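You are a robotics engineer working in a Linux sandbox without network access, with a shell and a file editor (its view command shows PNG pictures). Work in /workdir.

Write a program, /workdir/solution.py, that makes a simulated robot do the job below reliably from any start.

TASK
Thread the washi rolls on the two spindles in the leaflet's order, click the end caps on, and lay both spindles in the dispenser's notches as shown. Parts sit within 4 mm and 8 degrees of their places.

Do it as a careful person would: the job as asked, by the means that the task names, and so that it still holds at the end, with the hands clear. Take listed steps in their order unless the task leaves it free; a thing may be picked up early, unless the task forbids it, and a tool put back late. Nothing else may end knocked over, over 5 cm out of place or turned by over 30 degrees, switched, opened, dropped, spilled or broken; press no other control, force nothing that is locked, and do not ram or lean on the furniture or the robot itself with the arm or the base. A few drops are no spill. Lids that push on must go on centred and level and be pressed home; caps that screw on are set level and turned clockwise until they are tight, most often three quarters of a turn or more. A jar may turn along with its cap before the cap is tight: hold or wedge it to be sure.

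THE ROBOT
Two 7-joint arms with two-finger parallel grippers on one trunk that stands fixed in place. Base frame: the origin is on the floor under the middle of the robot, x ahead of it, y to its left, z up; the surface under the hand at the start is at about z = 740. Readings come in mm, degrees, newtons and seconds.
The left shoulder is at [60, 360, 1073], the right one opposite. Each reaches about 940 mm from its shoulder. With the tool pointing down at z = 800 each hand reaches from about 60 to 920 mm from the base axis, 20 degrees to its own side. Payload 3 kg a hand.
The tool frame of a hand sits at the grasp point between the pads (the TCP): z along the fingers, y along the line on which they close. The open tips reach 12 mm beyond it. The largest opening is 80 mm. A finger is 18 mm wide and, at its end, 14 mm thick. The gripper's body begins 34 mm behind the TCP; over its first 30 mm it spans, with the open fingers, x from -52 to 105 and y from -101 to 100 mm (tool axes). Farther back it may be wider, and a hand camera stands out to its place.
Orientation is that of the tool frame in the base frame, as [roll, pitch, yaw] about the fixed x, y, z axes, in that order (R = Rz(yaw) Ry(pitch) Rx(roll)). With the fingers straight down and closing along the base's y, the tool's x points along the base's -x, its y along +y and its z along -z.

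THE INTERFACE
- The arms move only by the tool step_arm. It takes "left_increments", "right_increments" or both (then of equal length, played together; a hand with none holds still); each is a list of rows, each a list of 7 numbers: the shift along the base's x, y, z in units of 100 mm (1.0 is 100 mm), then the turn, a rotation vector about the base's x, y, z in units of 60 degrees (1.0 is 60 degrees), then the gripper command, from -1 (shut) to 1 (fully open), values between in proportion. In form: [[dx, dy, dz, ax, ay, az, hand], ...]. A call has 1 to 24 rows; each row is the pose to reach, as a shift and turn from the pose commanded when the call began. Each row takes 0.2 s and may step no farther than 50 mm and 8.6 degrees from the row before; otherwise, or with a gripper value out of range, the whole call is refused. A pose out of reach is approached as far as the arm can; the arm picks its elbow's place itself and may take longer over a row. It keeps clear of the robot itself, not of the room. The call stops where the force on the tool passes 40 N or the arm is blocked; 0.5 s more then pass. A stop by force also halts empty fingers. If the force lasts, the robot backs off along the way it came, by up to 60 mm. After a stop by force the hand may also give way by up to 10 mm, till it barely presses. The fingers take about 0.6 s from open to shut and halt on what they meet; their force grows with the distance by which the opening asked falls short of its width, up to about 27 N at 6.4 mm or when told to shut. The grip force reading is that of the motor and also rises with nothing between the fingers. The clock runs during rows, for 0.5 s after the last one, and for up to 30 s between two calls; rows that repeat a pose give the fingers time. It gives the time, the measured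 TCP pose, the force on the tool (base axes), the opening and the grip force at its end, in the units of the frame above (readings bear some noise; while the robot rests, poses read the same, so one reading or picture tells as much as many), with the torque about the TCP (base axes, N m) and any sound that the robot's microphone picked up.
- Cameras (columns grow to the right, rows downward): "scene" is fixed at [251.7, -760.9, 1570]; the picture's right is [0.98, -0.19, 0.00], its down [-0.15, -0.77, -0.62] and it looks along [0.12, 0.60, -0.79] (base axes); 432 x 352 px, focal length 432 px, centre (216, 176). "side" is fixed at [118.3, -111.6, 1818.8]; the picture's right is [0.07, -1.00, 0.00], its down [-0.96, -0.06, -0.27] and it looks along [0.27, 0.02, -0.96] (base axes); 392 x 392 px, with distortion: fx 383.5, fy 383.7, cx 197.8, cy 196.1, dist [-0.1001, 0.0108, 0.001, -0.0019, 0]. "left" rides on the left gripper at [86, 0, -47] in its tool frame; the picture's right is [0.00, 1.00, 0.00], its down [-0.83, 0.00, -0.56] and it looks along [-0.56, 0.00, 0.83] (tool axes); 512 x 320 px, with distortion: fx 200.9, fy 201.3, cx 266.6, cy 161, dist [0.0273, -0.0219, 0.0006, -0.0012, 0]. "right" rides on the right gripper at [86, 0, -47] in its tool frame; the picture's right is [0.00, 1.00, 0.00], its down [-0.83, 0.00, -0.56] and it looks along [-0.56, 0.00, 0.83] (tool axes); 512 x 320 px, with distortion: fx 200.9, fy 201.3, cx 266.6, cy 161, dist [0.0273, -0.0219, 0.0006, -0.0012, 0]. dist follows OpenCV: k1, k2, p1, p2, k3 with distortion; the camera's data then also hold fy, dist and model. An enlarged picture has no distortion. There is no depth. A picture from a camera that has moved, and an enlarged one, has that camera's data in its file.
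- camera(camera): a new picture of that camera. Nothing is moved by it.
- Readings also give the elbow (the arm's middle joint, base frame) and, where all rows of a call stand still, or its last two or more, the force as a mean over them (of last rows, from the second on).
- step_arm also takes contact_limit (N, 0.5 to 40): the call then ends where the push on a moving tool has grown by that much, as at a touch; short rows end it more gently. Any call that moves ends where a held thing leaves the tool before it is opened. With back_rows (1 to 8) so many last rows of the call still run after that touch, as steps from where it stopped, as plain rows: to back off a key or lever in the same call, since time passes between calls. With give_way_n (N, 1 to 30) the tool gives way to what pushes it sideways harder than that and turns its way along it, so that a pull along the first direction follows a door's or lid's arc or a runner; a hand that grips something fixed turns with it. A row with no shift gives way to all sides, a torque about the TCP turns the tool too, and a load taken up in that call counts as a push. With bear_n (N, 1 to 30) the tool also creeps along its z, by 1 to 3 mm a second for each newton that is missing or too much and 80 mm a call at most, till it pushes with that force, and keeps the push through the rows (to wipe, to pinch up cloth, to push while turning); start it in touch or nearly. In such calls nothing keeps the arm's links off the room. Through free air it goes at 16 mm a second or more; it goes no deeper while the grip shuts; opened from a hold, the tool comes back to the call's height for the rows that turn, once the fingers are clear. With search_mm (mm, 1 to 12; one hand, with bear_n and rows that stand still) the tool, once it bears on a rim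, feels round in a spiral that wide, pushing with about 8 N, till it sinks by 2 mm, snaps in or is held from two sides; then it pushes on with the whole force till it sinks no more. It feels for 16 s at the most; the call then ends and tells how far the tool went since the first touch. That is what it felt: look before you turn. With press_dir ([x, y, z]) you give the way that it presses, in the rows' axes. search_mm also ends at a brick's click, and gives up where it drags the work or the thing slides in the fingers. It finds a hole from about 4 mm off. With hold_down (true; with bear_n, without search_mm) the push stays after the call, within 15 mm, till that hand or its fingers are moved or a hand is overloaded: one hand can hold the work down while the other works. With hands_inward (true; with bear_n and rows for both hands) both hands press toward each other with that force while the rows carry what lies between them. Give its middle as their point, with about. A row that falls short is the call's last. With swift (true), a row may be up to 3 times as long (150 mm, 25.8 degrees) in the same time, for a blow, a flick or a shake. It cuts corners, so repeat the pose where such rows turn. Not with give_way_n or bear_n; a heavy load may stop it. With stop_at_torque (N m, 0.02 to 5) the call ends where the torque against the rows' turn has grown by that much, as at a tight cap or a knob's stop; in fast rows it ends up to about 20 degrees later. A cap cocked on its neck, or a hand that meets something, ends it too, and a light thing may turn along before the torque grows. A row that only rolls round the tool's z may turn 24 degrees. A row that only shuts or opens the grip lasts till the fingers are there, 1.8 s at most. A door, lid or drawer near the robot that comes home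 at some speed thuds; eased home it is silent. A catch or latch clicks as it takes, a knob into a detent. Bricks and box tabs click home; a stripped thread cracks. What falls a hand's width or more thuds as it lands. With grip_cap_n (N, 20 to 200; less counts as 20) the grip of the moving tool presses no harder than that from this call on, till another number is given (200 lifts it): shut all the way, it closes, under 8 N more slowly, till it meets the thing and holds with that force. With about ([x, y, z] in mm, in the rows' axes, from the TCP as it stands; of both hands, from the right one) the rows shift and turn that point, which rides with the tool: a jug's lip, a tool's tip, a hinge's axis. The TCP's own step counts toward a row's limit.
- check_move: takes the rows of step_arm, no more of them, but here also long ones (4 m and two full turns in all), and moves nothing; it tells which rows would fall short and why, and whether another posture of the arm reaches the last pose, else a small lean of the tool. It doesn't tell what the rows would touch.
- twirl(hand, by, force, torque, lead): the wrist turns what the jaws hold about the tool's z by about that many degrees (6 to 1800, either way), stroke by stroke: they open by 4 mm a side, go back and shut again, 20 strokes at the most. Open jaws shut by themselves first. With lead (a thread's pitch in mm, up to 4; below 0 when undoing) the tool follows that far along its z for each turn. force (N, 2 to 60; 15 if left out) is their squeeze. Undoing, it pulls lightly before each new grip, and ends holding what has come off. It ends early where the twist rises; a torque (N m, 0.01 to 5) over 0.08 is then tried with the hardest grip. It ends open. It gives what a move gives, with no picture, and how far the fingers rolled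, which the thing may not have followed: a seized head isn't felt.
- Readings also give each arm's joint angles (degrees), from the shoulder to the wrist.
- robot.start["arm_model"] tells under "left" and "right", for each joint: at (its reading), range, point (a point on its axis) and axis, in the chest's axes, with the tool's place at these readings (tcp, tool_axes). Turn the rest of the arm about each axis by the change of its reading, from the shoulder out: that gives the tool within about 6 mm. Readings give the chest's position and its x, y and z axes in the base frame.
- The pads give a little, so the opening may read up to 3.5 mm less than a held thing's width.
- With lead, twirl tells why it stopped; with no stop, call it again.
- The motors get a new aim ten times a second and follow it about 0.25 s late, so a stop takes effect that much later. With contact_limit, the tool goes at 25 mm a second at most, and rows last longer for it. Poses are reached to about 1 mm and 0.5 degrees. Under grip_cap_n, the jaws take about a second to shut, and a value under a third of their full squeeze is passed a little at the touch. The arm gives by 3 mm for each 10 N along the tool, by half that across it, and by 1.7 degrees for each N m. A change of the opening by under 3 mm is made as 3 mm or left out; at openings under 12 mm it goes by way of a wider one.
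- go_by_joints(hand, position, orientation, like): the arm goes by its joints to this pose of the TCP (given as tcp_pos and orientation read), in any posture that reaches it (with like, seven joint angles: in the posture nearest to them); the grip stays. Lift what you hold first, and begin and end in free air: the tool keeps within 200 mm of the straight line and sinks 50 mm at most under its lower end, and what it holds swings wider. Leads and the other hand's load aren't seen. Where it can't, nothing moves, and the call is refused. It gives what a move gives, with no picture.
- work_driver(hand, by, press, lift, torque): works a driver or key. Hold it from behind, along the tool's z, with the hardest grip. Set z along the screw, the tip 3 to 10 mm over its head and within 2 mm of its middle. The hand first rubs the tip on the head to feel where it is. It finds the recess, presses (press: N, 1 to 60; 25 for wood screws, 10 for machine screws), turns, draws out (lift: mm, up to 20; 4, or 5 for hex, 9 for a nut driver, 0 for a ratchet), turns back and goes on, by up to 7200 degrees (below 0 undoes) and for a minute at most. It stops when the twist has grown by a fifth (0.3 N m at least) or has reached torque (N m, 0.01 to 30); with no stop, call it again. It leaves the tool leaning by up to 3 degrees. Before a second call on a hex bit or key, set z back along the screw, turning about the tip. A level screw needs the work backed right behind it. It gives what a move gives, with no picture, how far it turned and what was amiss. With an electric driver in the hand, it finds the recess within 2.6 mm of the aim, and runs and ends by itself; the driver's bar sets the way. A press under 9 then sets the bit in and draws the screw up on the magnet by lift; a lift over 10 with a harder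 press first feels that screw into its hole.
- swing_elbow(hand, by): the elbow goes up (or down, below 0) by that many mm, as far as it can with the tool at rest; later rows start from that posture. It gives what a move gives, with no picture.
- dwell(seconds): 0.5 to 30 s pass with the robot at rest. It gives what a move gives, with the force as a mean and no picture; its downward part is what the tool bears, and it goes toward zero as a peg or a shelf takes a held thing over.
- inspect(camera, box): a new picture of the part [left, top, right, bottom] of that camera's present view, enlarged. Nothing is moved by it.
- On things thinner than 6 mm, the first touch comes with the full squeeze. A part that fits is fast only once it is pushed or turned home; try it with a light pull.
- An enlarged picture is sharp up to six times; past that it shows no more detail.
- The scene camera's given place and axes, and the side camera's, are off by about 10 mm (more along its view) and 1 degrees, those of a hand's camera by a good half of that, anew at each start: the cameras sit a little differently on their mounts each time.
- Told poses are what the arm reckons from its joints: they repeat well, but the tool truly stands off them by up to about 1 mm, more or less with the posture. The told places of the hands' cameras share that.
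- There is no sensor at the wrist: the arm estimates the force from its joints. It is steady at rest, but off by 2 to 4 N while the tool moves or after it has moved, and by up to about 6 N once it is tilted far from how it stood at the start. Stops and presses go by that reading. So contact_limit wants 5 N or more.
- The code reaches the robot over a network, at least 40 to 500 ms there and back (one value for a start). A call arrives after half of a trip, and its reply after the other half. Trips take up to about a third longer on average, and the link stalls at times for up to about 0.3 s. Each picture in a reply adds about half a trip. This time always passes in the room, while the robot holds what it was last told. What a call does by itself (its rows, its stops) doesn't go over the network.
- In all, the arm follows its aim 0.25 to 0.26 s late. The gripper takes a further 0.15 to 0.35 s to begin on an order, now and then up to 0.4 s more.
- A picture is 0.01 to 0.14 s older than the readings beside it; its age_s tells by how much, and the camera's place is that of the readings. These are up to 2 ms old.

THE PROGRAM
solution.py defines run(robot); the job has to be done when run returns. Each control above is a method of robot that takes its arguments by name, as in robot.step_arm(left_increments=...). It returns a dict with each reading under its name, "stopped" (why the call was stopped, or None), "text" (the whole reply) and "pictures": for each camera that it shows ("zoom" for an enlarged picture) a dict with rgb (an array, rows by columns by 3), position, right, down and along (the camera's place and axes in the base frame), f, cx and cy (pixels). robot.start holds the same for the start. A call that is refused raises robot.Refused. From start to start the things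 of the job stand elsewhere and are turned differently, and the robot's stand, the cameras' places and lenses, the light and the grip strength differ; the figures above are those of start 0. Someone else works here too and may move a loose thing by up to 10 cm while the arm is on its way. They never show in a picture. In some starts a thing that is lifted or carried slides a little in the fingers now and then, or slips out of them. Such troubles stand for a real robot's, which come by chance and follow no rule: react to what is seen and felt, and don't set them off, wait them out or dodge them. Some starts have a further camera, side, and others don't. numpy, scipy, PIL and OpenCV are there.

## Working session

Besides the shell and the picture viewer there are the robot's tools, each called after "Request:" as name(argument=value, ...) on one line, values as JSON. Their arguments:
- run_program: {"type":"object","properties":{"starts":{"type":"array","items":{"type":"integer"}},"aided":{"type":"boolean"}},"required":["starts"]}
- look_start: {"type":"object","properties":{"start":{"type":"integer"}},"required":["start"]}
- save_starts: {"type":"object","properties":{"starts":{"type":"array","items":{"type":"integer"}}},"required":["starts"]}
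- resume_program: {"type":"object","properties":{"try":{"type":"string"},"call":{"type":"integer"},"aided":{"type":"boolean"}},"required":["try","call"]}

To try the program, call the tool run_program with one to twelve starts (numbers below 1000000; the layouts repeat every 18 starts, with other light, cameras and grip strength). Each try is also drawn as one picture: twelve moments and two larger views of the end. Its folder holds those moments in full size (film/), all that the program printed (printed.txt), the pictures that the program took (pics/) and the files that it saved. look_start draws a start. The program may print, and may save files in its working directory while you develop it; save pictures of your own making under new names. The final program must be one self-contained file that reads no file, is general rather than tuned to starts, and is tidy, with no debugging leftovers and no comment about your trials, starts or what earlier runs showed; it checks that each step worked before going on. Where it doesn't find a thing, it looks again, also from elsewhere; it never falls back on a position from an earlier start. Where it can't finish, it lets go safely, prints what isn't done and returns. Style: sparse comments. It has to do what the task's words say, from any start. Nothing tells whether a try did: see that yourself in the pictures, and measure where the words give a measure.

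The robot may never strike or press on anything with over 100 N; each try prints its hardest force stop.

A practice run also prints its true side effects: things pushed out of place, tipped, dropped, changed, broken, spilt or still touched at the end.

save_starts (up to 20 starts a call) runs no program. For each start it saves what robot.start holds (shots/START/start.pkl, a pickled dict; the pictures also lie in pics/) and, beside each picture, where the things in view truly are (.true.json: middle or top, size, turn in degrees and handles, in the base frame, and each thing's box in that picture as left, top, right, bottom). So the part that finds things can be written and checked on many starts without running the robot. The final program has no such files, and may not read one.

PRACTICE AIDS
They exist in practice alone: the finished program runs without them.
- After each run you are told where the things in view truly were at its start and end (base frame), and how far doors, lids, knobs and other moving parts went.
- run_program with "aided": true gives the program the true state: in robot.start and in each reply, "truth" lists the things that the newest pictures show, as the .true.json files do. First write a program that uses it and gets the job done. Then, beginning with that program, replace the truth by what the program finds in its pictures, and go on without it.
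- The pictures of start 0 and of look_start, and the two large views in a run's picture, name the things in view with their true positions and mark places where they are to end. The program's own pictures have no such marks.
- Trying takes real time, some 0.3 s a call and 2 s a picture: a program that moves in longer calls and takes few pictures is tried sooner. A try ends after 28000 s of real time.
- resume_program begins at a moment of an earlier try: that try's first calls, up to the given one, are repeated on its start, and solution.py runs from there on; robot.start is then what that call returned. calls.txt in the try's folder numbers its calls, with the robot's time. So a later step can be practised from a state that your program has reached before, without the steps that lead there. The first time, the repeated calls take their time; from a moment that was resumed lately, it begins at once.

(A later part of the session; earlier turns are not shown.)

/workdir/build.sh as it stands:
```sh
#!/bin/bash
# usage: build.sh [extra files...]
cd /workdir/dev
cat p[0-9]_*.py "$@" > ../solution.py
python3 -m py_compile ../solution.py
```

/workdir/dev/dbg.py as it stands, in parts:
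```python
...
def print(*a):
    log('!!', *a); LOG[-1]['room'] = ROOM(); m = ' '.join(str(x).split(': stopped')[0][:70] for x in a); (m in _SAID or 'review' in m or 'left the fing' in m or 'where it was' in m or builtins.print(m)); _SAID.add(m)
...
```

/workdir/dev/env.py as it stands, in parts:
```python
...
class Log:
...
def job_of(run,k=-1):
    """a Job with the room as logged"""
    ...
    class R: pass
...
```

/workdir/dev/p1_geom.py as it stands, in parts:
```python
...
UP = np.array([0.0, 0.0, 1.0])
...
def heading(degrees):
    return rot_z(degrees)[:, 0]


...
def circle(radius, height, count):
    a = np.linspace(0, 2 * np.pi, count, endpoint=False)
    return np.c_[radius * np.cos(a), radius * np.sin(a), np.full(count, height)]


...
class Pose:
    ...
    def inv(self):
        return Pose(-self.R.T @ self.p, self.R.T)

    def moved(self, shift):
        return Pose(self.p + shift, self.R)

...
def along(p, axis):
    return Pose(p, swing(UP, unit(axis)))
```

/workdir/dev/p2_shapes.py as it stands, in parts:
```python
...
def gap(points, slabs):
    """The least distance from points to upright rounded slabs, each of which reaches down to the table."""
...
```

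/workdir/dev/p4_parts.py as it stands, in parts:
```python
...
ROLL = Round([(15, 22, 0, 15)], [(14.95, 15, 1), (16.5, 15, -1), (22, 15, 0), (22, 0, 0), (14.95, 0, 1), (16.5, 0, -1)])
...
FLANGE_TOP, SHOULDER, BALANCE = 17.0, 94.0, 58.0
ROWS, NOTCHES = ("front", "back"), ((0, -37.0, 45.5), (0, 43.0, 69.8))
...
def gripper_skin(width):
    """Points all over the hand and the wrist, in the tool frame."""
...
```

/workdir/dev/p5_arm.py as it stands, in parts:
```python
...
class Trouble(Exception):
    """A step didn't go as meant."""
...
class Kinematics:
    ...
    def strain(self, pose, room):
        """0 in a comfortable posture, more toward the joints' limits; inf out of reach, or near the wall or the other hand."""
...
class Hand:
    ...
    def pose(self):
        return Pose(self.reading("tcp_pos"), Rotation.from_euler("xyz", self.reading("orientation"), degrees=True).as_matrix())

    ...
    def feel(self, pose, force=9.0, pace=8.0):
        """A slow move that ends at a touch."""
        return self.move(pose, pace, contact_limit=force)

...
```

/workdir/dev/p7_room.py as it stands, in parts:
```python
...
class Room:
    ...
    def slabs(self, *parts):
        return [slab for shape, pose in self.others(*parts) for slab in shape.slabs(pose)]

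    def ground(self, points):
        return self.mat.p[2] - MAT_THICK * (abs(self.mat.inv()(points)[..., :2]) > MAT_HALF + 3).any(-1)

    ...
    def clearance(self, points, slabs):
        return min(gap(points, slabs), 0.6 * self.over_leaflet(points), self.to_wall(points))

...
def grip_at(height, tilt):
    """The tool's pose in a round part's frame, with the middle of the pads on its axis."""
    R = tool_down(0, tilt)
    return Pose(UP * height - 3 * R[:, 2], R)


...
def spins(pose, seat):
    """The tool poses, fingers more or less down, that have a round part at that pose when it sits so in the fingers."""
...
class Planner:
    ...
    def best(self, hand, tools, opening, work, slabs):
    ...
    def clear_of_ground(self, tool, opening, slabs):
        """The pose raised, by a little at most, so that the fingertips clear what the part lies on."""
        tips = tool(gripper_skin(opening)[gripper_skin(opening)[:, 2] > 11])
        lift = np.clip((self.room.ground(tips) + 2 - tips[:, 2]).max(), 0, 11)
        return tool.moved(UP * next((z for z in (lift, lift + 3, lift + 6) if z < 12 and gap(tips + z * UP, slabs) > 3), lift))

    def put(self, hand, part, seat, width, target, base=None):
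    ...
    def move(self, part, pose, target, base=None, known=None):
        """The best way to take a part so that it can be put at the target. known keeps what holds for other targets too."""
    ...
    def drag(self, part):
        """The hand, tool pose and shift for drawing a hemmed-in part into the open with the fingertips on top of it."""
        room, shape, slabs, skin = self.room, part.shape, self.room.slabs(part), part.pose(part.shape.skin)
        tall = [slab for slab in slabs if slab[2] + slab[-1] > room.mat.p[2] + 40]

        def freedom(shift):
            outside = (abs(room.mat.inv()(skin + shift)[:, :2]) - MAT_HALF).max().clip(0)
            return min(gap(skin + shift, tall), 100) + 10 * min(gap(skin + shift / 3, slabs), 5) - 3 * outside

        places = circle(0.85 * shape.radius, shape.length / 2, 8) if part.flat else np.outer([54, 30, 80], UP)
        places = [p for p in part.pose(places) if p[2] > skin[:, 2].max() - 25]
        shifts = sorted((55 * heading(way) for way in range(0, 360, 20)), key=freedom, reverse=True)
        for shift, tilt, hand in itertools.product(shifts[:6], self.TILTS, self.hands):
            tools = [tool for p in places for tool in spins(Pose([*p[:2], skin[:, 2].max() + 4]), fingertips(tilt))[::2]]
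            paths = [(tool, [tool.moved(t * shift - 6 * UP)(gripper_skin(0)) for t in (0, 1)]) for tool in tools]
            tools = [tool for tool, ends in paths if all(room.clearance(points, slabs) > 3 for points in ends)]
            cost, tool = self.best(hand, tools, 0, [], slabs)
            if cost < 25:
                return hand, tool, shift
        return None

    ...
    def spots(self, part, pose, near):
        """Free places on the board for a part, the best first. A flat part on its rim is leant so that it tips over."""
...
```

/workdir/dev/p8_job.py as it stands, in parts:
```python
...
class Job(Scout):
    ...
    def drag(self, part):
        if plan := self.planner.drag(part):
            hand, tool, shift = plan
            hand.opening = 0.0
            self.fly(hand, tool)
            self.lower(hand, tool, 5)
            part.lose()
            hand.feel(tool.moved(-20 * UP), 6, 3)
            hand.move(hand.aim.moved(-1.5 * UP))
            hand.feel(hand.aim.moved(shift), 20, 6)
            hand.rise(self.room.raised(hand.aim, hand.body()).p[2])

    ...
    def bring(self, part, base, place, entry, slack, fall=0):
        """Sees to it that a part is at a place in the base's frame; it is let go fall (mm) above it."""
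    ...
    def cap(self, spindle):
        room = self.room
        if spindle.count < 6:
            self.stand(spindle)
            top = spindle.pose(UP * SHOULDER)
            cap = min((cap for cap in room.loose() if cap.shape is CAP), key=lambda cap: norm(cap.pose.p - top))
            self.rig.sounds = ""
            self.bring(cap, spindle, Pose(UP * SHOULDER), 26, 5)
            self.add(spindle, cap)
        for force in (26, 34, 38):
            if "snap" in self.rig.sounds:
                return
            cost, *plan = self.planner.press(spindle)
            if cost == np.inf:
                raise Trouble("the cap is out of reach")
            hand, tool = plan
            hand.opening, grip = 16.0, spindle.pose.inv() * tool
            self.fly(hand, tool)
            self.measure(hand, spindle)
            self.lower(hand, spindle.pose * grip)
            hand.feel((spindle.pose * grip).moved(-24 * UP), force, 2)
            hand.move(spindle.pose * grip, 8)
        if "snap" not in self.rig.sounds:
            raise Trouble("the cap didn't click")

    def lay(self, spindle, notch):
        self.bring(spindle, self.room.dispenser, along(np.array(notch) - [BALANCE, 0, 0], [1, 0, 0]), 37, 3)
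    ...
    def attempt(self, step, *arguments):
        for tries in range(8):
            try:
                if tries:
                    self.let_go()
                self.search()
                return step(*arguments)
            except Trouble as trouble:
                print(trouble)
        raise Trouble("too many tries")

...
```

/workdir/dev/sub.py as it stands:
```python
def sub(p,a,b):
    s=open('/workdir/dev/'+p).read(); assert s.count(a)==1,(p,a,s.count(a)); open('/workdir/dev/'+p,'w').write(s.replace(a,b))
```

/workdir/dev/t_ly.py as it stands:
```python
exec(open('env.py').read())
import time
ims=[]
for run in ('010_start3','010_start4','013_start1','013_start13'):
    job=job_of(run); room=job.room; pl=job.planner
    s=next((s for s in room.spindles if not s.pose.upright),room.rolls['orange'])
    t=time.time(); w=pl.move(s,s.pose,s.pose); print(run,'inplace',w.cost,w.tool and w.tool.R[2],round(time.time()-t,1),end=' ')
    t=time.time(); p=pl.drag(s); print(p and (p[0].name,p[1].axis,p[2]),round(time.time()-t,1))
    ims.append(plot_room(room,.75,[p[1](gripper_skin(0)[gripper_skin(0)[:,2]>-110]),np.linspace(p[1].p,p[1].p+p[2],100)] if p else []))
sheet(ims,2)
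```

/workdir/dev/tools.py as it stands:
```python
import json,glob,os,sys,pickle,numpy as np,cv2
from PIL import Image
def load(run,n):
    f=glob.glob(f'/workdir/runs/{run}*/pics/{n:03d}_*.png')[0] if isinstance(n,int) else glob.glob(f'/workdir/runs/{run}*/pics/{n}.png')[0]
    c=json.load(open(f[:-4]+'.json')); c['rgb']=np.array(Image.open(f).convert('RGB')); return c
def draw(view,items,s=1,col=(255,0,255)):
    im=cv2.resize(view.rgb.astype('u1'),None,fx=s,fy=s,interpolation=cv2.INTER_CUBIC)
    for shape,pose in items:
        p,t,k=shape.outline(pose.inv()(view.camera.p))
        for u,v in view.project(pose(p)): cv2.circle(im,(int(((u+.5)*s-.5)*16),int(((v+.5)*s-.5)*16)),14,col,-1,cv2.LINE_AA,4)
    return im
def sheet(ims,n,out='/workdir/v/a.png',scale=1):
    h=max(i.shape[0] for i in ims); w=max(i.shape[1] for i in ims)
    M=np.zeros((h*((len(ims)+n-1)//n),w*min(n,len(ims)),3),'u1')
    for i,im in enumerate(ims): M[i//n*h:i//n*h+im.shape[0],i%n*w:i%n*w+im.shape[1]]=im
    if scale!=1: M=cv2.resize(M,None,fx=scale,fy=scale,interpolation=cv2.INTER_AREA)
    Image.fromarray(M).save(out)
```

Request:
run_program(starts=[0,6,9])

```text
start 0: the program ran to its end; ended at 454 s after 272 calls; force stops 3, the hardest at 40 N; side effects: none; picture: runs/014_start0/film.png
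truly, at the start (base frame, mm): washi tape dispenser middle [513.0, -86.0, 790.0], turned 77.0 degrees; wooden spindle middle [471.0, 221.0, 807.0], turned -151.0 degrees; red washi roll middle [572.0, 28.0, 756.0], turned -89.0 degrees; orange washi roll middle [597.0, -285.0, 756.0], turned 57.0 degrees; yellow washi roll middle [592.0, 235.0, 756.0], turned -48.0 degrees; green washi roll middle [309.0, 263.0, 756.0], turned 110.0 degrees; teal washi roll middle [544.0, 131.0, 756.0], turned -161.0 degrees; wooden spindle middle [518.0, -402.0, 807.0], turned 41.0 degrees; blue washi roll middle [336.0, -131.0, 756.0], turned -47.0 degrees; purple washi roll middle [327.0, 160.0, 756.0], turned 95.0 degrees; pink washi roll middle [430.0, -441.0, 756.0], turned -152.0 degrees; brown washi roll middle [616.0, -356.0, 754.0], turned 19.0 degrees; black washi roll middle [520.0, -498.0, 756.0], turned 159.0 degrees; white end cap middle [382.0, 262.0, 754.0], turned -34.0 degrees; white end cap middle [316.0, -370.0, 754.0], turned -67.0 degrees; washi dispenser leaflet middle [758.0, -200.0, 873.0], turned -90.0 degrees
truly, at the end (base frame, mm): washi tape dispenser middle [513.0, -86.0, 790.0], turned 77.0 degrees; wooden spindle middle [408.0, 35.0, 807.0], turned 178.0 degrees; red washi roll middle [408.0, 35.0, 773.0], turned -9.0 degrees; orange washi roll middle [409.0, 36.0, 788.0], turned 96.0 degrees; yellow washi roll middle [592.0, 235.0, 756.0], turned -48.0 degrees; green washi roll middle [331.0, 283.0, 756.0], turned 110.0 degrees; teal washi roll middle [544.0, 131.0, 756.0], turned -161.0 degrees; wooden spindle middle [408.0, -195.0, 807.0], turned 86.0 degrees; blue washi roll middle [336.0, -131.0, 756.0], turned -47.0 degrees; purple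 washi roll middle [327.0, 160.0, 756.0], turned 95.0 degrees; pink washi roll middle [430.0, -441.0, 756.0], turned -152.0 degrees; brown washi roll middle [616.0, -356.0, 754.0], turned 19.0 degrees; black washi roll middle [520.0, -498.0, 756.0], turned 159.0 degrees; white end cap middle [378.0, 298.0, 754.0], turned -33.0 degrees; white end cap middle [316.0, -370.0, 754.0], turned -67.0 degrees; washi dispenser project board middle [453.0, -80.0, 750.0], turned -90.0 degrees
drag green roll [42.1 35.4  0. ] -> [22.4 20.4 -0.1] [-0.  0.  1.]
drag cap [-9.6 54.2  0. ] -> [-4.1 36.5  0. ] [ 0. -0.  1.]
put spindle [-0.5 -0.9 -0.1] -> [ 0.  -0.3 -0.4] [-0.5 -0.9 -0.1]
drag spindle [55.  0.  0.] -> [19.8  6.3  0.9] [-0.3 -1.  -0.1]
making room at the dispenser
clearing the sockets
standing a spindle in its socket
standing a spindle in its socket
no put red roll
threading the red roll
no put orange roll
the right hand stopped while rising
drag orange roll [-55.   0.   0.] -> [-44.3   0.4  -0.3] [-0. -0.  1.]
threading the orange roll
wall 501 cpu 85 pics 113

start 6: the program ran to its end; ended at 397 s after 240 calls; force stops 0; side effects: none; picture: runs/014_start6/film.png
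truly, at the start (base frame, mm): washi tape dispenser middle [520.0, 70.0, 790.0], turned -90.0 degrees; wooden spindle middle [358.0, 220.0, 807.0], turned 115.0 degrees; red washi roll middle [470.0, 460.0, 756.0], turned 118.0 degrees; orange washi roll middle [441.0, -327.0, 756.0], turned 76.0 degrees; yellow washi roll middle [345.0, 48.0, 756.0], turned 163.0 degrees; green washi roll middle [625.0, 181.0, 756.0], turned -128.0 degrees; teal washi roll middle [380.0, 139.0, 756.0], turned 102.0 degrees; wooden spindle middle [367.0, -191.0, 807.0], turned 20.0 degrees; blue washi roll middle [646.0, 0.0, 756.0], turned 20.0 degrees; purple washi roll middle [395.0, 348.0, 756.0], turned -133.0 degrees; pink washi roll middle [627.0, -253.0, 756.0], turned -134.0 degrees; brown washi roll middle [600.0, -150.0, 756.0], turned 53.0 degrees; black washi roll middle [577.0, -38.0, 756.0], turned -17.0 degrees; white end cap middle [500.0, 336.0, 754.0], turned -89.0 degrees; white end cap middle [558.0, -249.0, 754.0], turned 83.0 degrees; washi dispenser leaflet middle [828.0, -2.0, 873.0], turned -79.0 degrees
truly, at the end (base frame, mm): washi tape dispenser middle [520.0, 70.0, 790.0], turned -90.0 degrees; wooden spindle middle [458.0, 185.0, 807.0], turned 130.0 degrees; red washi roll middle [458.0, 185.0, 773.0], turned 87.0 degrees; orange washi roll middle [458.0, 184.0, 788.0], turned 125.0 degrees; yellow washi roll middle [345.0, 48.0, 756.0], turned 163.0 degrees; green washi roll middle [630.0, 205.0, 756.0], turned -128.0 degrees; teal washi roll middle [380.0, 139.0, 756.0], turned 102.0 degrees; wooden spindle middle [458.0, -45.0, 807.0], turned 30.0 degrees; blue washi roll middle [646.0, 0.0, 756.0], turned 20.0 degrees; purple washi roll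 middle [395.0, 348.0, 756.0], turned -133.0 degrees; pink washi roll middle [627.0, -253.0, 756.0], turned -134.0 degrees; brown washi roll middle [600.0, -150.0, 756.0], turned 53.0 degrees; black washi roll middle [577.0, -38.0, 756.0], turned -17.0 degrees; white end cap middle [517.0, 336.0, 754.0], turned -89.0 degrees; white end cap middle [558.0, -249.0, 754.0], turned 83.0 degrees; washi dispenser project board middle [503.0, 70.0, 750.0], turned -90.0 degrees
drag green roll [ 9.6 54.2  0. ] -> [ 4.5 24.1  0. ] [0. 0. 1.]
drag cap [55.  0.  0.] -> [16.8  0.2 -0.1] [-0. -0.  1.]
put spindle [ 1.   0.  -0.1] -> [ 0.2 -0.3 -1.3] [ 1.   0.  -0.1]
drag spindle [55.  0.  0.] -> [11.6 -4.5  0.8] [ 1.   0.  -0.1]
making room at the dispenser
clearing the sockets
standing a spindle in its socket
standing a spindle in its socket
no put red roll
threading the red roll
no put orange roll
drag orange roll [55.  0.  0.] -> [ 5.9 -0.   0.2] [-0. -0.  1.]
threading the orange roll
wall 394 cpu 47 pics 103

start 9: the program ran to its end; ended at 447 s after 228 calls; force stops 0; side effects: none; picture: runs/014_start9/film.png
truly, at the start (base frame, mm): washi tape dispenser middle [568.0, -30.0, 790.0], turned -90.0 degrees; wooden spindle middle [536.0, 126.0, 807.0], turned -18.0 degrees; red washi roll middle [677.0, 307.0, 756.0], turned -16.0 degrees; orange washi roll middle [491.0, -254.0, 756.0], turned 89.0 degrees; yellow washi roll middle [599.0, 212.0, 756.0], turned 25.0 degrees; green washi roll middle [396.0, 198.0, 756.0], turned -172.0 degrees; teal washi roll middle [625.0, 87.0, 756.0], turned -118.0 degrees; wooden spindle middle [470.0, -184.0, 807.0], turned -35.0 degrees; blue washi roll middle [685.0, -127.0, 756.0], turned 14.0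 degrees; purple washi roll middle [400.0, 67.0, 756.0], turned 132.0 degrees; pink washi roll middle [440.0, -352.0, 756.0], turned 141.0 degrees; brown washi roll middle [602.0, -311.0, 756.0], turned 119.0 degrees; black washi roll middle [418.0, -70.0, 756.0], turned -42.0 degrees; white end cap middle [546.0, 385.0, 754.0], turned -166.0 degrees; white end cap middle [582.0, -455.0, 752.0], turned 175.0 degrees; washi dispenser project board middle [551.0, -30.0, 750.0], turned -90.0 degrees
truly, at the end (base frame, mm): washi tape dispenser middle [568.0, -30.0, 790.0], turned -90.0 degrees; wooden spindle middle [506.0, 84.0, 807.0], turned -162.0 degrees; red washi roll middle [506.0, 84.0, 773.0], turned -46.0 degrees; orange washi roll middle [506.0, 85.0, 788.0], turned 108.0 degrees; yellow washi roll middle [599.0, 212.0, 756.0], turned 25.0 degrees; green washi roll middle [390.0, 208.0, 755.0], turned 180.0 degrees; teal washi roll middle [625.0, 87.0, 756.0], turned -118.0 degrees; wooden spindle middle [507.0, -145.0, 807.0], turned -25.0 degrees; blue washi roll middle [685.0, -127.0, 756.0], turned 14.0 degrees; purple washi roll middle [400.0, 67.0, 756.0], turned 132.0 degrees; pink washi roll middle [440.0, -352.0, 756.0], turned 141.0 degrees; brown washi roll middle [602.0, -311.0, 756.0], turned 119.0 degrees; black washi roll middle [418.0, -70.0, 756.0], turned -42.0 degrees; white end cap middle [504.0, 369.0, 754.0], turned -166.0 degrees; white end cap middle [582.0, -455.0, 752.0], turned 175.0 degrees; washi dispenser project board middle [551.0, -30.0, 750.0], turned -90.0 degrees
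drag green roll [42.1 35.4  0. ] -> [-6.3  8.9 -1.8] [-0.4  0.   0.9]
drag cap [-51.7 -18.8   0. ] -> [-42.  -16.   -0.1] [ 0. -0.  1.]
put spindle [-0.9 -0.5 -0.1] -> [-0.1  0.4 -1.2] [-0.9 -0.5 -0.1]
drag spindle [55.  0.  0.] -> [ 26.9 -35.9   2.2] [-0.8 -0.6 -0.1]
making room at the dispenser
clearing the sockets
standing a spindle in its socket
standing a spindle in its socket
no put red roll
threading the red roll
no put orange roll
drag orange roll [-51.7 -18.8   0. ] -> [-36.9 -14.1   0.4] [-0.  0.  1.]
threading the orange roll
wall 523 cpu 128 pics 100
```

```bash
cd /workdir/runs; f=014_start0/log.txt; n=$(grep -n "stopped while rising" $f | head -1 | cut -d: -f1); sed -n "$((n-7)),$((n+12))p" $f | grep -v "^      fit"| cut -c1-250; echo; f=014_start6/log.txt; n=$(grep -n "^drag orange" $f | head -1 | cut -d: -f1); sed -n "$((n-18)),$((n))p" $f | grep -v "^      "| cut -c1-150
```

```text
   #230 l t390 [560.1, 336.1, 1059.8] [-180, 0, 180] Fz-1.1 w53.8 J[4, -7, -1, 128, 0, 58, 2]  
   #231 r t393 [595.9, -304.3, 895.5] [-180, 0, -180] Fz0.2 w0.0 J[0, 13, 5, 129, -2, 36, 7]  
   #232 r t398 [596.1, -303.4, 780.1] [-180, 0, -180] Fz3.3 w0.0 J[1, 29, 3, 128, -4, 22, 9]  
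   #233 r t400 [596.1, -303.4, 776.5] [-180, 0, -180] Fz1.9 w0.0 J[1, 29, 3, 127, -4, 22, 9] stopped in row 4 (right hand): TOUCH 
   #234 r t400 [596.2, -303.4, 776.5] [-180, 0, -180] Fz5.4 w0.0 J[1, 29, 3, 127, -4, 22, 9]  
   #235 r t402 [563.2, -304.0, 776.3] [180, 0, -180] Fz2.1 w9.9 J[1, 26, 3, 134, -4, 19, 9] stopped in row 8 (right hand): the force on the tool passed its limit at 40 N (the readings are from after the stop) 
   #236 r t403 [562.5, -304.1, 776.4] [-180, 0, -180] Fz1.4 w0.0 J[1, 26, 3, 134, -4, 19, 9] stopped in row 1 (right hand): the force on the tool passed its limit at 40 N (the readings are from after the stop) 
!! the right hand stopped while rising: stopped in row 1 (right hand): the force on the tool passed its limit at 40 N (the readings are from after the stop); the commanded pose is now the measured one
   #237 r t404 [562.6, -304.0, 776.3] [180, 0, -180] Fz-0.7 w9.9 J[1, 26, 3, 134, -4, 19, 9]  
   #238 r t406 [562.1, -304.4, 895.0] [180, 0, -180] Fz1.1 w9.9 J[0, 9, 5, 136, -1, 34, 7]  
   #239 r t408 [607.6, -287.5, 981.7] [180, -30, 130] Fz-0.2 w9.9 J[-2, 17, 3, 108, 22, 75, 40]  
      tape identify orange 0.02 yellow 0.33 tape[186.6 113.7  45.7] core[192.6 189.  170.3] at[ 574.6 -282.3  749.7]
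   #242 r t413 [575.0, -301.2, 894.7] [-180, 0, -180] Fz2.3 w0.0 J[1, 11, 5, 133, -2, 35, 7]  
   #243 r t419 [574.9, -300.8, 780.6] [-180, 0, -180] Fz0.6 w0.0 J[2, 27, 3, 132, -4, 20, 9]  
   #244 r t420 [575.0, -300.8, 776.5] [-180, 0, -180] Fz0.5 w0.0 J[2, 27, 3, 132, -4, 20, 10] stopped in row 4 (right hand): TOUCH 
   #245 r t421 [575.1, -300.8, 776.4] [-180, 0, -180] Fz5.0 w0.0 J[2, 27, 3, 132, -4, 20, 9]  
   #246 r t423 [521.1, -301.1, 776.4] [-180, 0, 180] Fz6.7 w0.0 J[3, 22, 3, 142, -4, 15, 11]  
   #247 r t425 [519.6, -301.4, 894.5] [180, 0, 180] Fz2.3 w0.0 J[1, 3, 5, 144, 0, 32, 8]  
   #248 r t427 [606.5, -288.6, 981.1] [180, -30, 130] Fz1.3 w0.0 J[-2, 17, 2, 108, 22, 75, 40]  

  < move orange roll cost inf cpu0.2
  < move orange roll cost inf cpu0.2
  < move orange roll cost inf cpu0.2
  < move orange roll cost inf cpu0.2
  < move orange roll cost inf cpu0.2
  < move orange roll cost inf cpu0.2
no put orange roll
   #208 l t349 [559.9, 484.2, 1060.5] [-180, 0, 180] Fz0.7 w53.5 J[-3, -5, -10, 126, 0, 58, -13]  
   #209g l t351 [559.4, 485.0, 1060.2] [-180, 0, 180] Fz0.9 w53.5 J[-12, -4, -1, 126, 0, 58, -14]  
   #210 r t353 [459.5, -327.6, 894.6] [-180, 0, -180] Fz1.0 w0.0 J[0, -5, 4, 156, 0, 29, 4]  
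   #211 r t358 [459.9, -327.3, 780.3] [-180, 0, -180] Fz2.1 w0.0 J[1, 16, 1, 154, -4, 9, 8]  
   #212 r t359 [460.1, -327.5, 776.4] [-180, 0, -180] Fz0.9 w0.0 J[2, 17, 1, 153, -4, 9, 8] stopped in row 3 (right hand): TOUCH 
   #213 r t360 [460.1, -327.4, 776.2] [-180, 0, -180] Fz3.1 w0.0 J[1, 17, 1, 153, -4, 9, 8]  
   #214 r t363 [515.0, -327.4, 775.0] [180, 0, -180] Fz1.1 w0.0 J[0, 22, 2, 143, -3, 14, 6]  
   #215 r t365 [514.6, -327.4, 895.0] [180, 0, -180] Fz1.5 w0.0 J[-1, 2, 5, 145, 0, 31, 3]  
   #216 r t367 [485.9, -369.0, 989.4] [-180, -30, 160] Fz1.0 w0.0 J[-5, 2, 0, 126, 7, 80, 12]  
drag orange roll [55.  0.  0.] -> [ 5.9 -0.   0.2] [-0. -0.  1.]
```

```bash
cd /workdir/dev; python3 - <<'E'
from sub import sub
sub('p7_room.py','''        places = circle(0.85 * shape.radius, shape.length / 2, 8) if part.flat else np.outer([54, 30, 80], UP)
        places = [p for p in part.pose(places) if p[2] > skin[:, 2].max() - 25]
''','''        places = part.pose([shape.middle, *circle(12, shape.length / 2, 6)] if part.flat else np.outer([54, 30, 80], UP))
''')
sub('p7_room.py','(gripper_skin(0)) for t','(gripper_skin(14)) for t')
sub('p7_room.py','self.best(hand, tools, 0, [], slabs)','self.best(hand, tools, 14, [], slabs)')
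sub('p8_job.py','hand.opening = 0.0','hand.opening = 14.0')
sub('p8_job.py','hand.move(hand.aim.moved(-1.5 * UP))\n            hand.feel(hand.aim.moved(shift)','hand.move(hand.aim.moved(-2.5 * UP))\n            hand.feel(hand.aim.moved(shift)')
E
python3 - <<'E'
exec(open('env.py').read())
def why(pl,hand,tool,opening,work,slabs):
    room=pl.room; P=tool(gripper_skin(opening))
    return np.array([(P[:,2]-room.ground(P)).min(),gap(P,work),room.clearance(P,slabs),hand.arm.strain(tool,room)])
job=job_of('014_start6',0); room=job.room; pl=job.planner; r=room.rolls['red']
q=pl.spots(r,r.pose,r.pose.p)[0]
for a in (0,180,90):
  tg=along(q.p+22*UP,heading(a))
  for tilt in (45,-45):
    for t in spins(tg,grip_at(7.5,tilt).inv())[:1]: print(a,tilt,t.axis,why(pl,job.hands[0],t,54,ROLL.slabs(tg),room.slabs(r)))
job=job_of('013_start1'); room=job.room; pl=job.planner; s=next(s for s in room.spindles if not s.pose.upright)
for t in spins(s.pose,grip_at(54.5,90).inv()):
    t=pl.clear_of_ground(t,68,room.slabs(s)); print(t.axis,why(pl,job.hands[0],t,68,s.shape.slabs(s.pose),room.slabs(s)))
E
```

```text
0 45 [-0.71 -0.   -0.71] [-22.55   5.    28.57   8.88]
0 -45 [-0.71 -0.   -0.71] [ 8.92  5.   28.57  0.02]
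180 45 [ 0.71 -0.   -0.71] [-22.55   5.    31.5     inf]
180 -45 [ 0.71  0.   -0.71] [ 8.92  5.   31.5    inf]
90 45 [-0.   -0.71 -0.71] [-13.55   5.   -44.91   5.67]
90 -45 [-0.   -0.71 -0.71] [  8.92   5.   -44.91   0.42]
[-0. -0. -1.] [11.28 12.    0.    4.63]
[-0.02  0.21 -0.98] [2.   9.28 0.   3.04]
[ 0.02 -0.21 -0.98] [2.   9.28 0.   7.17]
[-0.04  0.41 -0.91] [2.   5.4  0.   2.18]
[ 0.03 -0.41 -0.91] [ 2.    5.4  22.74 10.02]
```

```bash
cd /workdir/dev; python3 - <<'E'
from sub import sub
sub('p7_room.py','''        return tool.moved(UP * next((z for z in (lift, lift + 3, lift + 6) if z < 12 and gap(tips + z * UP, slabs) > 3), lift))
''','''        up = (UP - tool.R[2, 1] * tool.R[:, 1]) / (1 - tool.R[2, 1] ** 2)
        return tool.moved(up * next((z for z in (lift, lift + 3, lift + 6) if z < 12 and gap(tips + z * up, slabs) > 3), lift))
''')
sub('p8_job.py','for tries in range(8):','for tries in range(10):')
E
python3 - <<'E'
exec(open('env.py').read())
import time
job=job_of('013_start1'); room=job.room; pl=job.planner; s=next(s for s in room.spindles if not s.pose.upright)
t=time.time(); w=pl.move(s,s.pose,room.dispenser.pose*along(np.array(NOTCHES[0])-[BALANCE,0,0],[1,0,0]),room.dispenser); print(w.cost,w.tool and w.tool.axis,w.opening,time.time()-t)
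E
python3 t_ly.py; grep -c "^> set_down" ../runs/012_start*/log.txt | tr '\n' ' '; sed -n "744,800p" ../runs/013_start14/log.txt | grep -v "^      " | cut -c1-150 | head -30
```

```text
6.402000885942037 [ 0.03 -0.41 -0.91] 68 0.530808687210083
010_start3 inplace inf None 1.8 ('left', array([ 0.,  0., -1.]), array([-51.68,  18.81,   0.  ])) 0.1
010_start4 inplace 24.68172083851348 [ 0.08 -0.41 -0.91] 1.6 ('right', array([ 0.,  0., -1.]), array([  9.55, -54.16,   0.  ])) 0.2
013_start1 inplace inf None 1.3 ('left', array([ 0.,  0., -1.]), array([ 9.55, 54.16,  0.  ])) 0.1
013_start13 inplace inf None 1.4 ('right', array([-0.06,  0.34, -0.94]), array([  9.55, -54.16,   0.  ])) 1.9
../runs/012_start11/log.txt:2 ../runs/012_start12/log.txt:2 ../runs/012_start13/log.txt:2 ../runs/012_start14/log.txt:2 ../runs/012_start15/log.txt:2 ../runs/012_start16/log.txt:2 ../runs/012_start17/log.txt:4 ../runs/012_start5/log.txt:2    #504 l t671 [506.4, 135.8, 835.0] [-180, 53, 20] Fz0.9 w43.7 J[-4, 40, 22, 103, 15, 82, -149]  
   #505 l t672 [505.9, 135.7, 855.0] [-180, 53, 20] Fz-0.6 w43.7 J[-5, 38, 23, 104, 16, 83, -148]  
> set_down left
   #506 l t674 [506.1, 136.0, 968.9] [-180, 53, 20] Fz-1.3 w43.7 J[-8, 27, 26, 103, 19, 95, -145]  
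   #507 l t680 [587.8, 251.6, 928.7] [-180, -18, 138] Fz-1.7 w43.7 J[2, 17, 12, 115, -12, 63, -20]  
   #508 l t681 [608.7, 299.7, 907.3] [180, -37, -180] Fz0.2 w43.7 J[0, 34, 5, 91, 0, 90, 6]  
   #510 l t687 [610.5, 298.6, 786.2] [180, -39, -179] Fz-0.6 w43.7 J[0, 47, 5, 88, 0, 82, 6]  
   #511 l t689 [610.2, 298.9, 774.7] [180, -39, -179] Fz0.5 w43.7 J[0, 49, 5, 88, 0, 81, 6] stopped in row 5 (left hand): TOUCH 
> release left
   #512 l t690 [610.2, 298.9, 774.7] [180, -39, -179] Fz0.7 w53.8 J[0, 49, 5, 88, 0, 81, 6]  
   #513 l t691 [610.3, 298.6, 794.4] [180, -39, -179] Fz0.0 w53.8 J[0, 47, 5, 89, 0, 82, 6]  
   #514 l t693 [610.3, 298.5, 897.7] [180, -38, -179] Fz0.8 w53.8 J[0, 36, 5, 89, 0, 91, 6]  
  < move spindle cost 0.6 left side 180 pitch 0 cpu0.0
> take spindle
   #515 l t695 [577.6, 300.8, 895.0] [-180, 0, -180] Fz0.5 w57.7 J[0, 11, 5, 133, -1, 35, 7]  
   #518 l t700 [577.1, 301.2, 794.6] [180, 0, -180] Fz1.7 w57.7 J[2, 25, 3, 132, -4, 23, 9]  
   #520 l t702 [576.7, 301.9, 773.7] [180, 0, 180] Fz0.4 w57.7 J[2, 28, 3, 131, -4, 21, 9]  
   #521 l t703 [576.7, 302.0, 773.7] [180, 0, 180] Fz0.4 w42.8 J[2, 28, 3, 131, -4, 21, 9]  
   #522 l t704 [576.4, 301.7, 792.8] [180, 0, 180] Fz-1.9 w42.8 J[2, 25, 3, 132, -4, 23, 9]  
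   #523 l t706 [575.9, 301.8, 907.8] [180, -1, 180] Fz-2.3 w42.8 J[1, 9, 5, 132, -1, 38, 7]  
   #524 l t708 [591.7, 62.0, 908.1] [-180, 0, -180] Fz-0.2 w42.8 J[18, 22, 11, 113, -6, 44, 33]  
   #527 l t712 [592.0, 62.0, 835.3] [-180, -1, -180] Fz-0.4 w42.8 J[19, 30, 10, 113, -7, 37, 34]  
   #530 l t714 [592.6, 61.5, 834.9] [-180, -1, -180] Fz-0.5 w42.8 J[19, 30, 10, 113, -7, 37, 34]  
   #531 l t716 [593.1, 60.9, 797.0] [-180, -1, -180] Fz1.4 w42.8 J[20, 35, 9, 112, -8, 33, 35]  
> release left
```

```bash
cd /workdir/runs; cat 01[123]*/log.txt | grep -o "'heard': '[^']*'" | sort | uniq -c; grep -h -B3 -A1 "snap" 012_start15/log.txt | cut -c1-190; grep -h "snap" 01[123]*/log.txt | awk '{print $6}' | sort -n | tr '\n' ' '; grep -c "^> cap" 01[123]*/log.txt | awk -F: '{s+=$2} END {print s}'
```

```text
     44 'heard': 'snap'
     26 'heard': 'thud'
      2 'heard': 'thud, thud'
      fit measure pic120 L6 [492.3 104.3 748.7] ax[ 0.4  0.4 57.3] d[0.2 1.3 0. ] s=0.21
      fit measure pic120 L6 [498.8  96.8 748.6] ax[ 0.1  0.2 57.3] d[-0.3  0.8 -0.1] s=0.08
   #259 l t362 [499.8, 103.7, 871.5] [-180, 0, 150] Fz-0.5 w16.3 J[22, 12, 7, 135, -2, 31, 2]  
   #260 l t364 [500.5, 103.3, 865.1] [-180, 0, 150] Fz-0.5 w16.5 J[22, 13, 7, 135, -3, 30, 2] stopped in row 10 (left hand): TOUCH {'heard': 'snap'}
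   #261 l t365 [498.7, 104.1, 870.9] [-180, 0, 150] Fz-2.8 w16.3 J[22, 12, 7, 136, -2, 31, 2]  
--
      fit measure pic175 L6 [ 497.4 -125.3  749.1] ax[-0.5 -1.  57.3] d[ 1.   0.3 -0. ] s=0.07
      fit measure pic175 L6 [ 503.9 -131.9  749.2] ax[-0.4 -1.1 57.3] d[0.5 0.7 0.1] s=0.06
   #403 l t581 [502.8, -127.1, 872.4] [180, 0, 130] Fz-1.1 w15.8 J[31, 34, 17, 101, -14, 46, 6]  
   #404 l t584 [504.0, -127.7, 864.9] [180, 0, 130] Fz0.0 w15.8 J[31, 35, 17, 101, -14, 45, 6] stopped in row 12 (left hand): TOUCH {'heard': 'snap'}
   #405 l t585 [502.6, -125.6, 871.7] [180, -1, 130] Fz-2.6 w15.8 J[31, 34, 17, 101, -14, 46, 7]  
864.4] 864.6] 864.6] 864.7] 864.8] 864.9] 864.9] 864.9] 864.9] 864.9] 864.9] 865.0] 865.0] 865.0] 865.1] 865.1] 865.1] 865.1] 865.1] 865.2] 865.2] 865.2] 865.2] 865.2] 865.2] 865.3] 865.3] 865.3] 865.3] 865.3] 865.4] 865.4] 865.4] 865.4] 865.4] 865.4] 865.5] 865.5] 865.6] 865.6] 865.6] 865.8] 865.9] 866.0] 50
```

```bash
cd /workdir/dev; python3 - <<'E'
from sub import sub
sub('p8_job.py','''            self.rig.sounds = ""
            self.bring(cap''','''            self.bring(cap''')
sub('p8_job.py','''            if "snap" in self.rig.sounds:
                return
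''','''            if "snap" in self.rig.sounds:
                break
''')
sub('p8_job.py','''            raise Trouble("the cap didn't click")
''','''            raise Trouble("the cap didn't click")
        self.rig.sounds = ""
''')
E
cd ..; ./build.sh dbg.py
```

```text
(no output)
```

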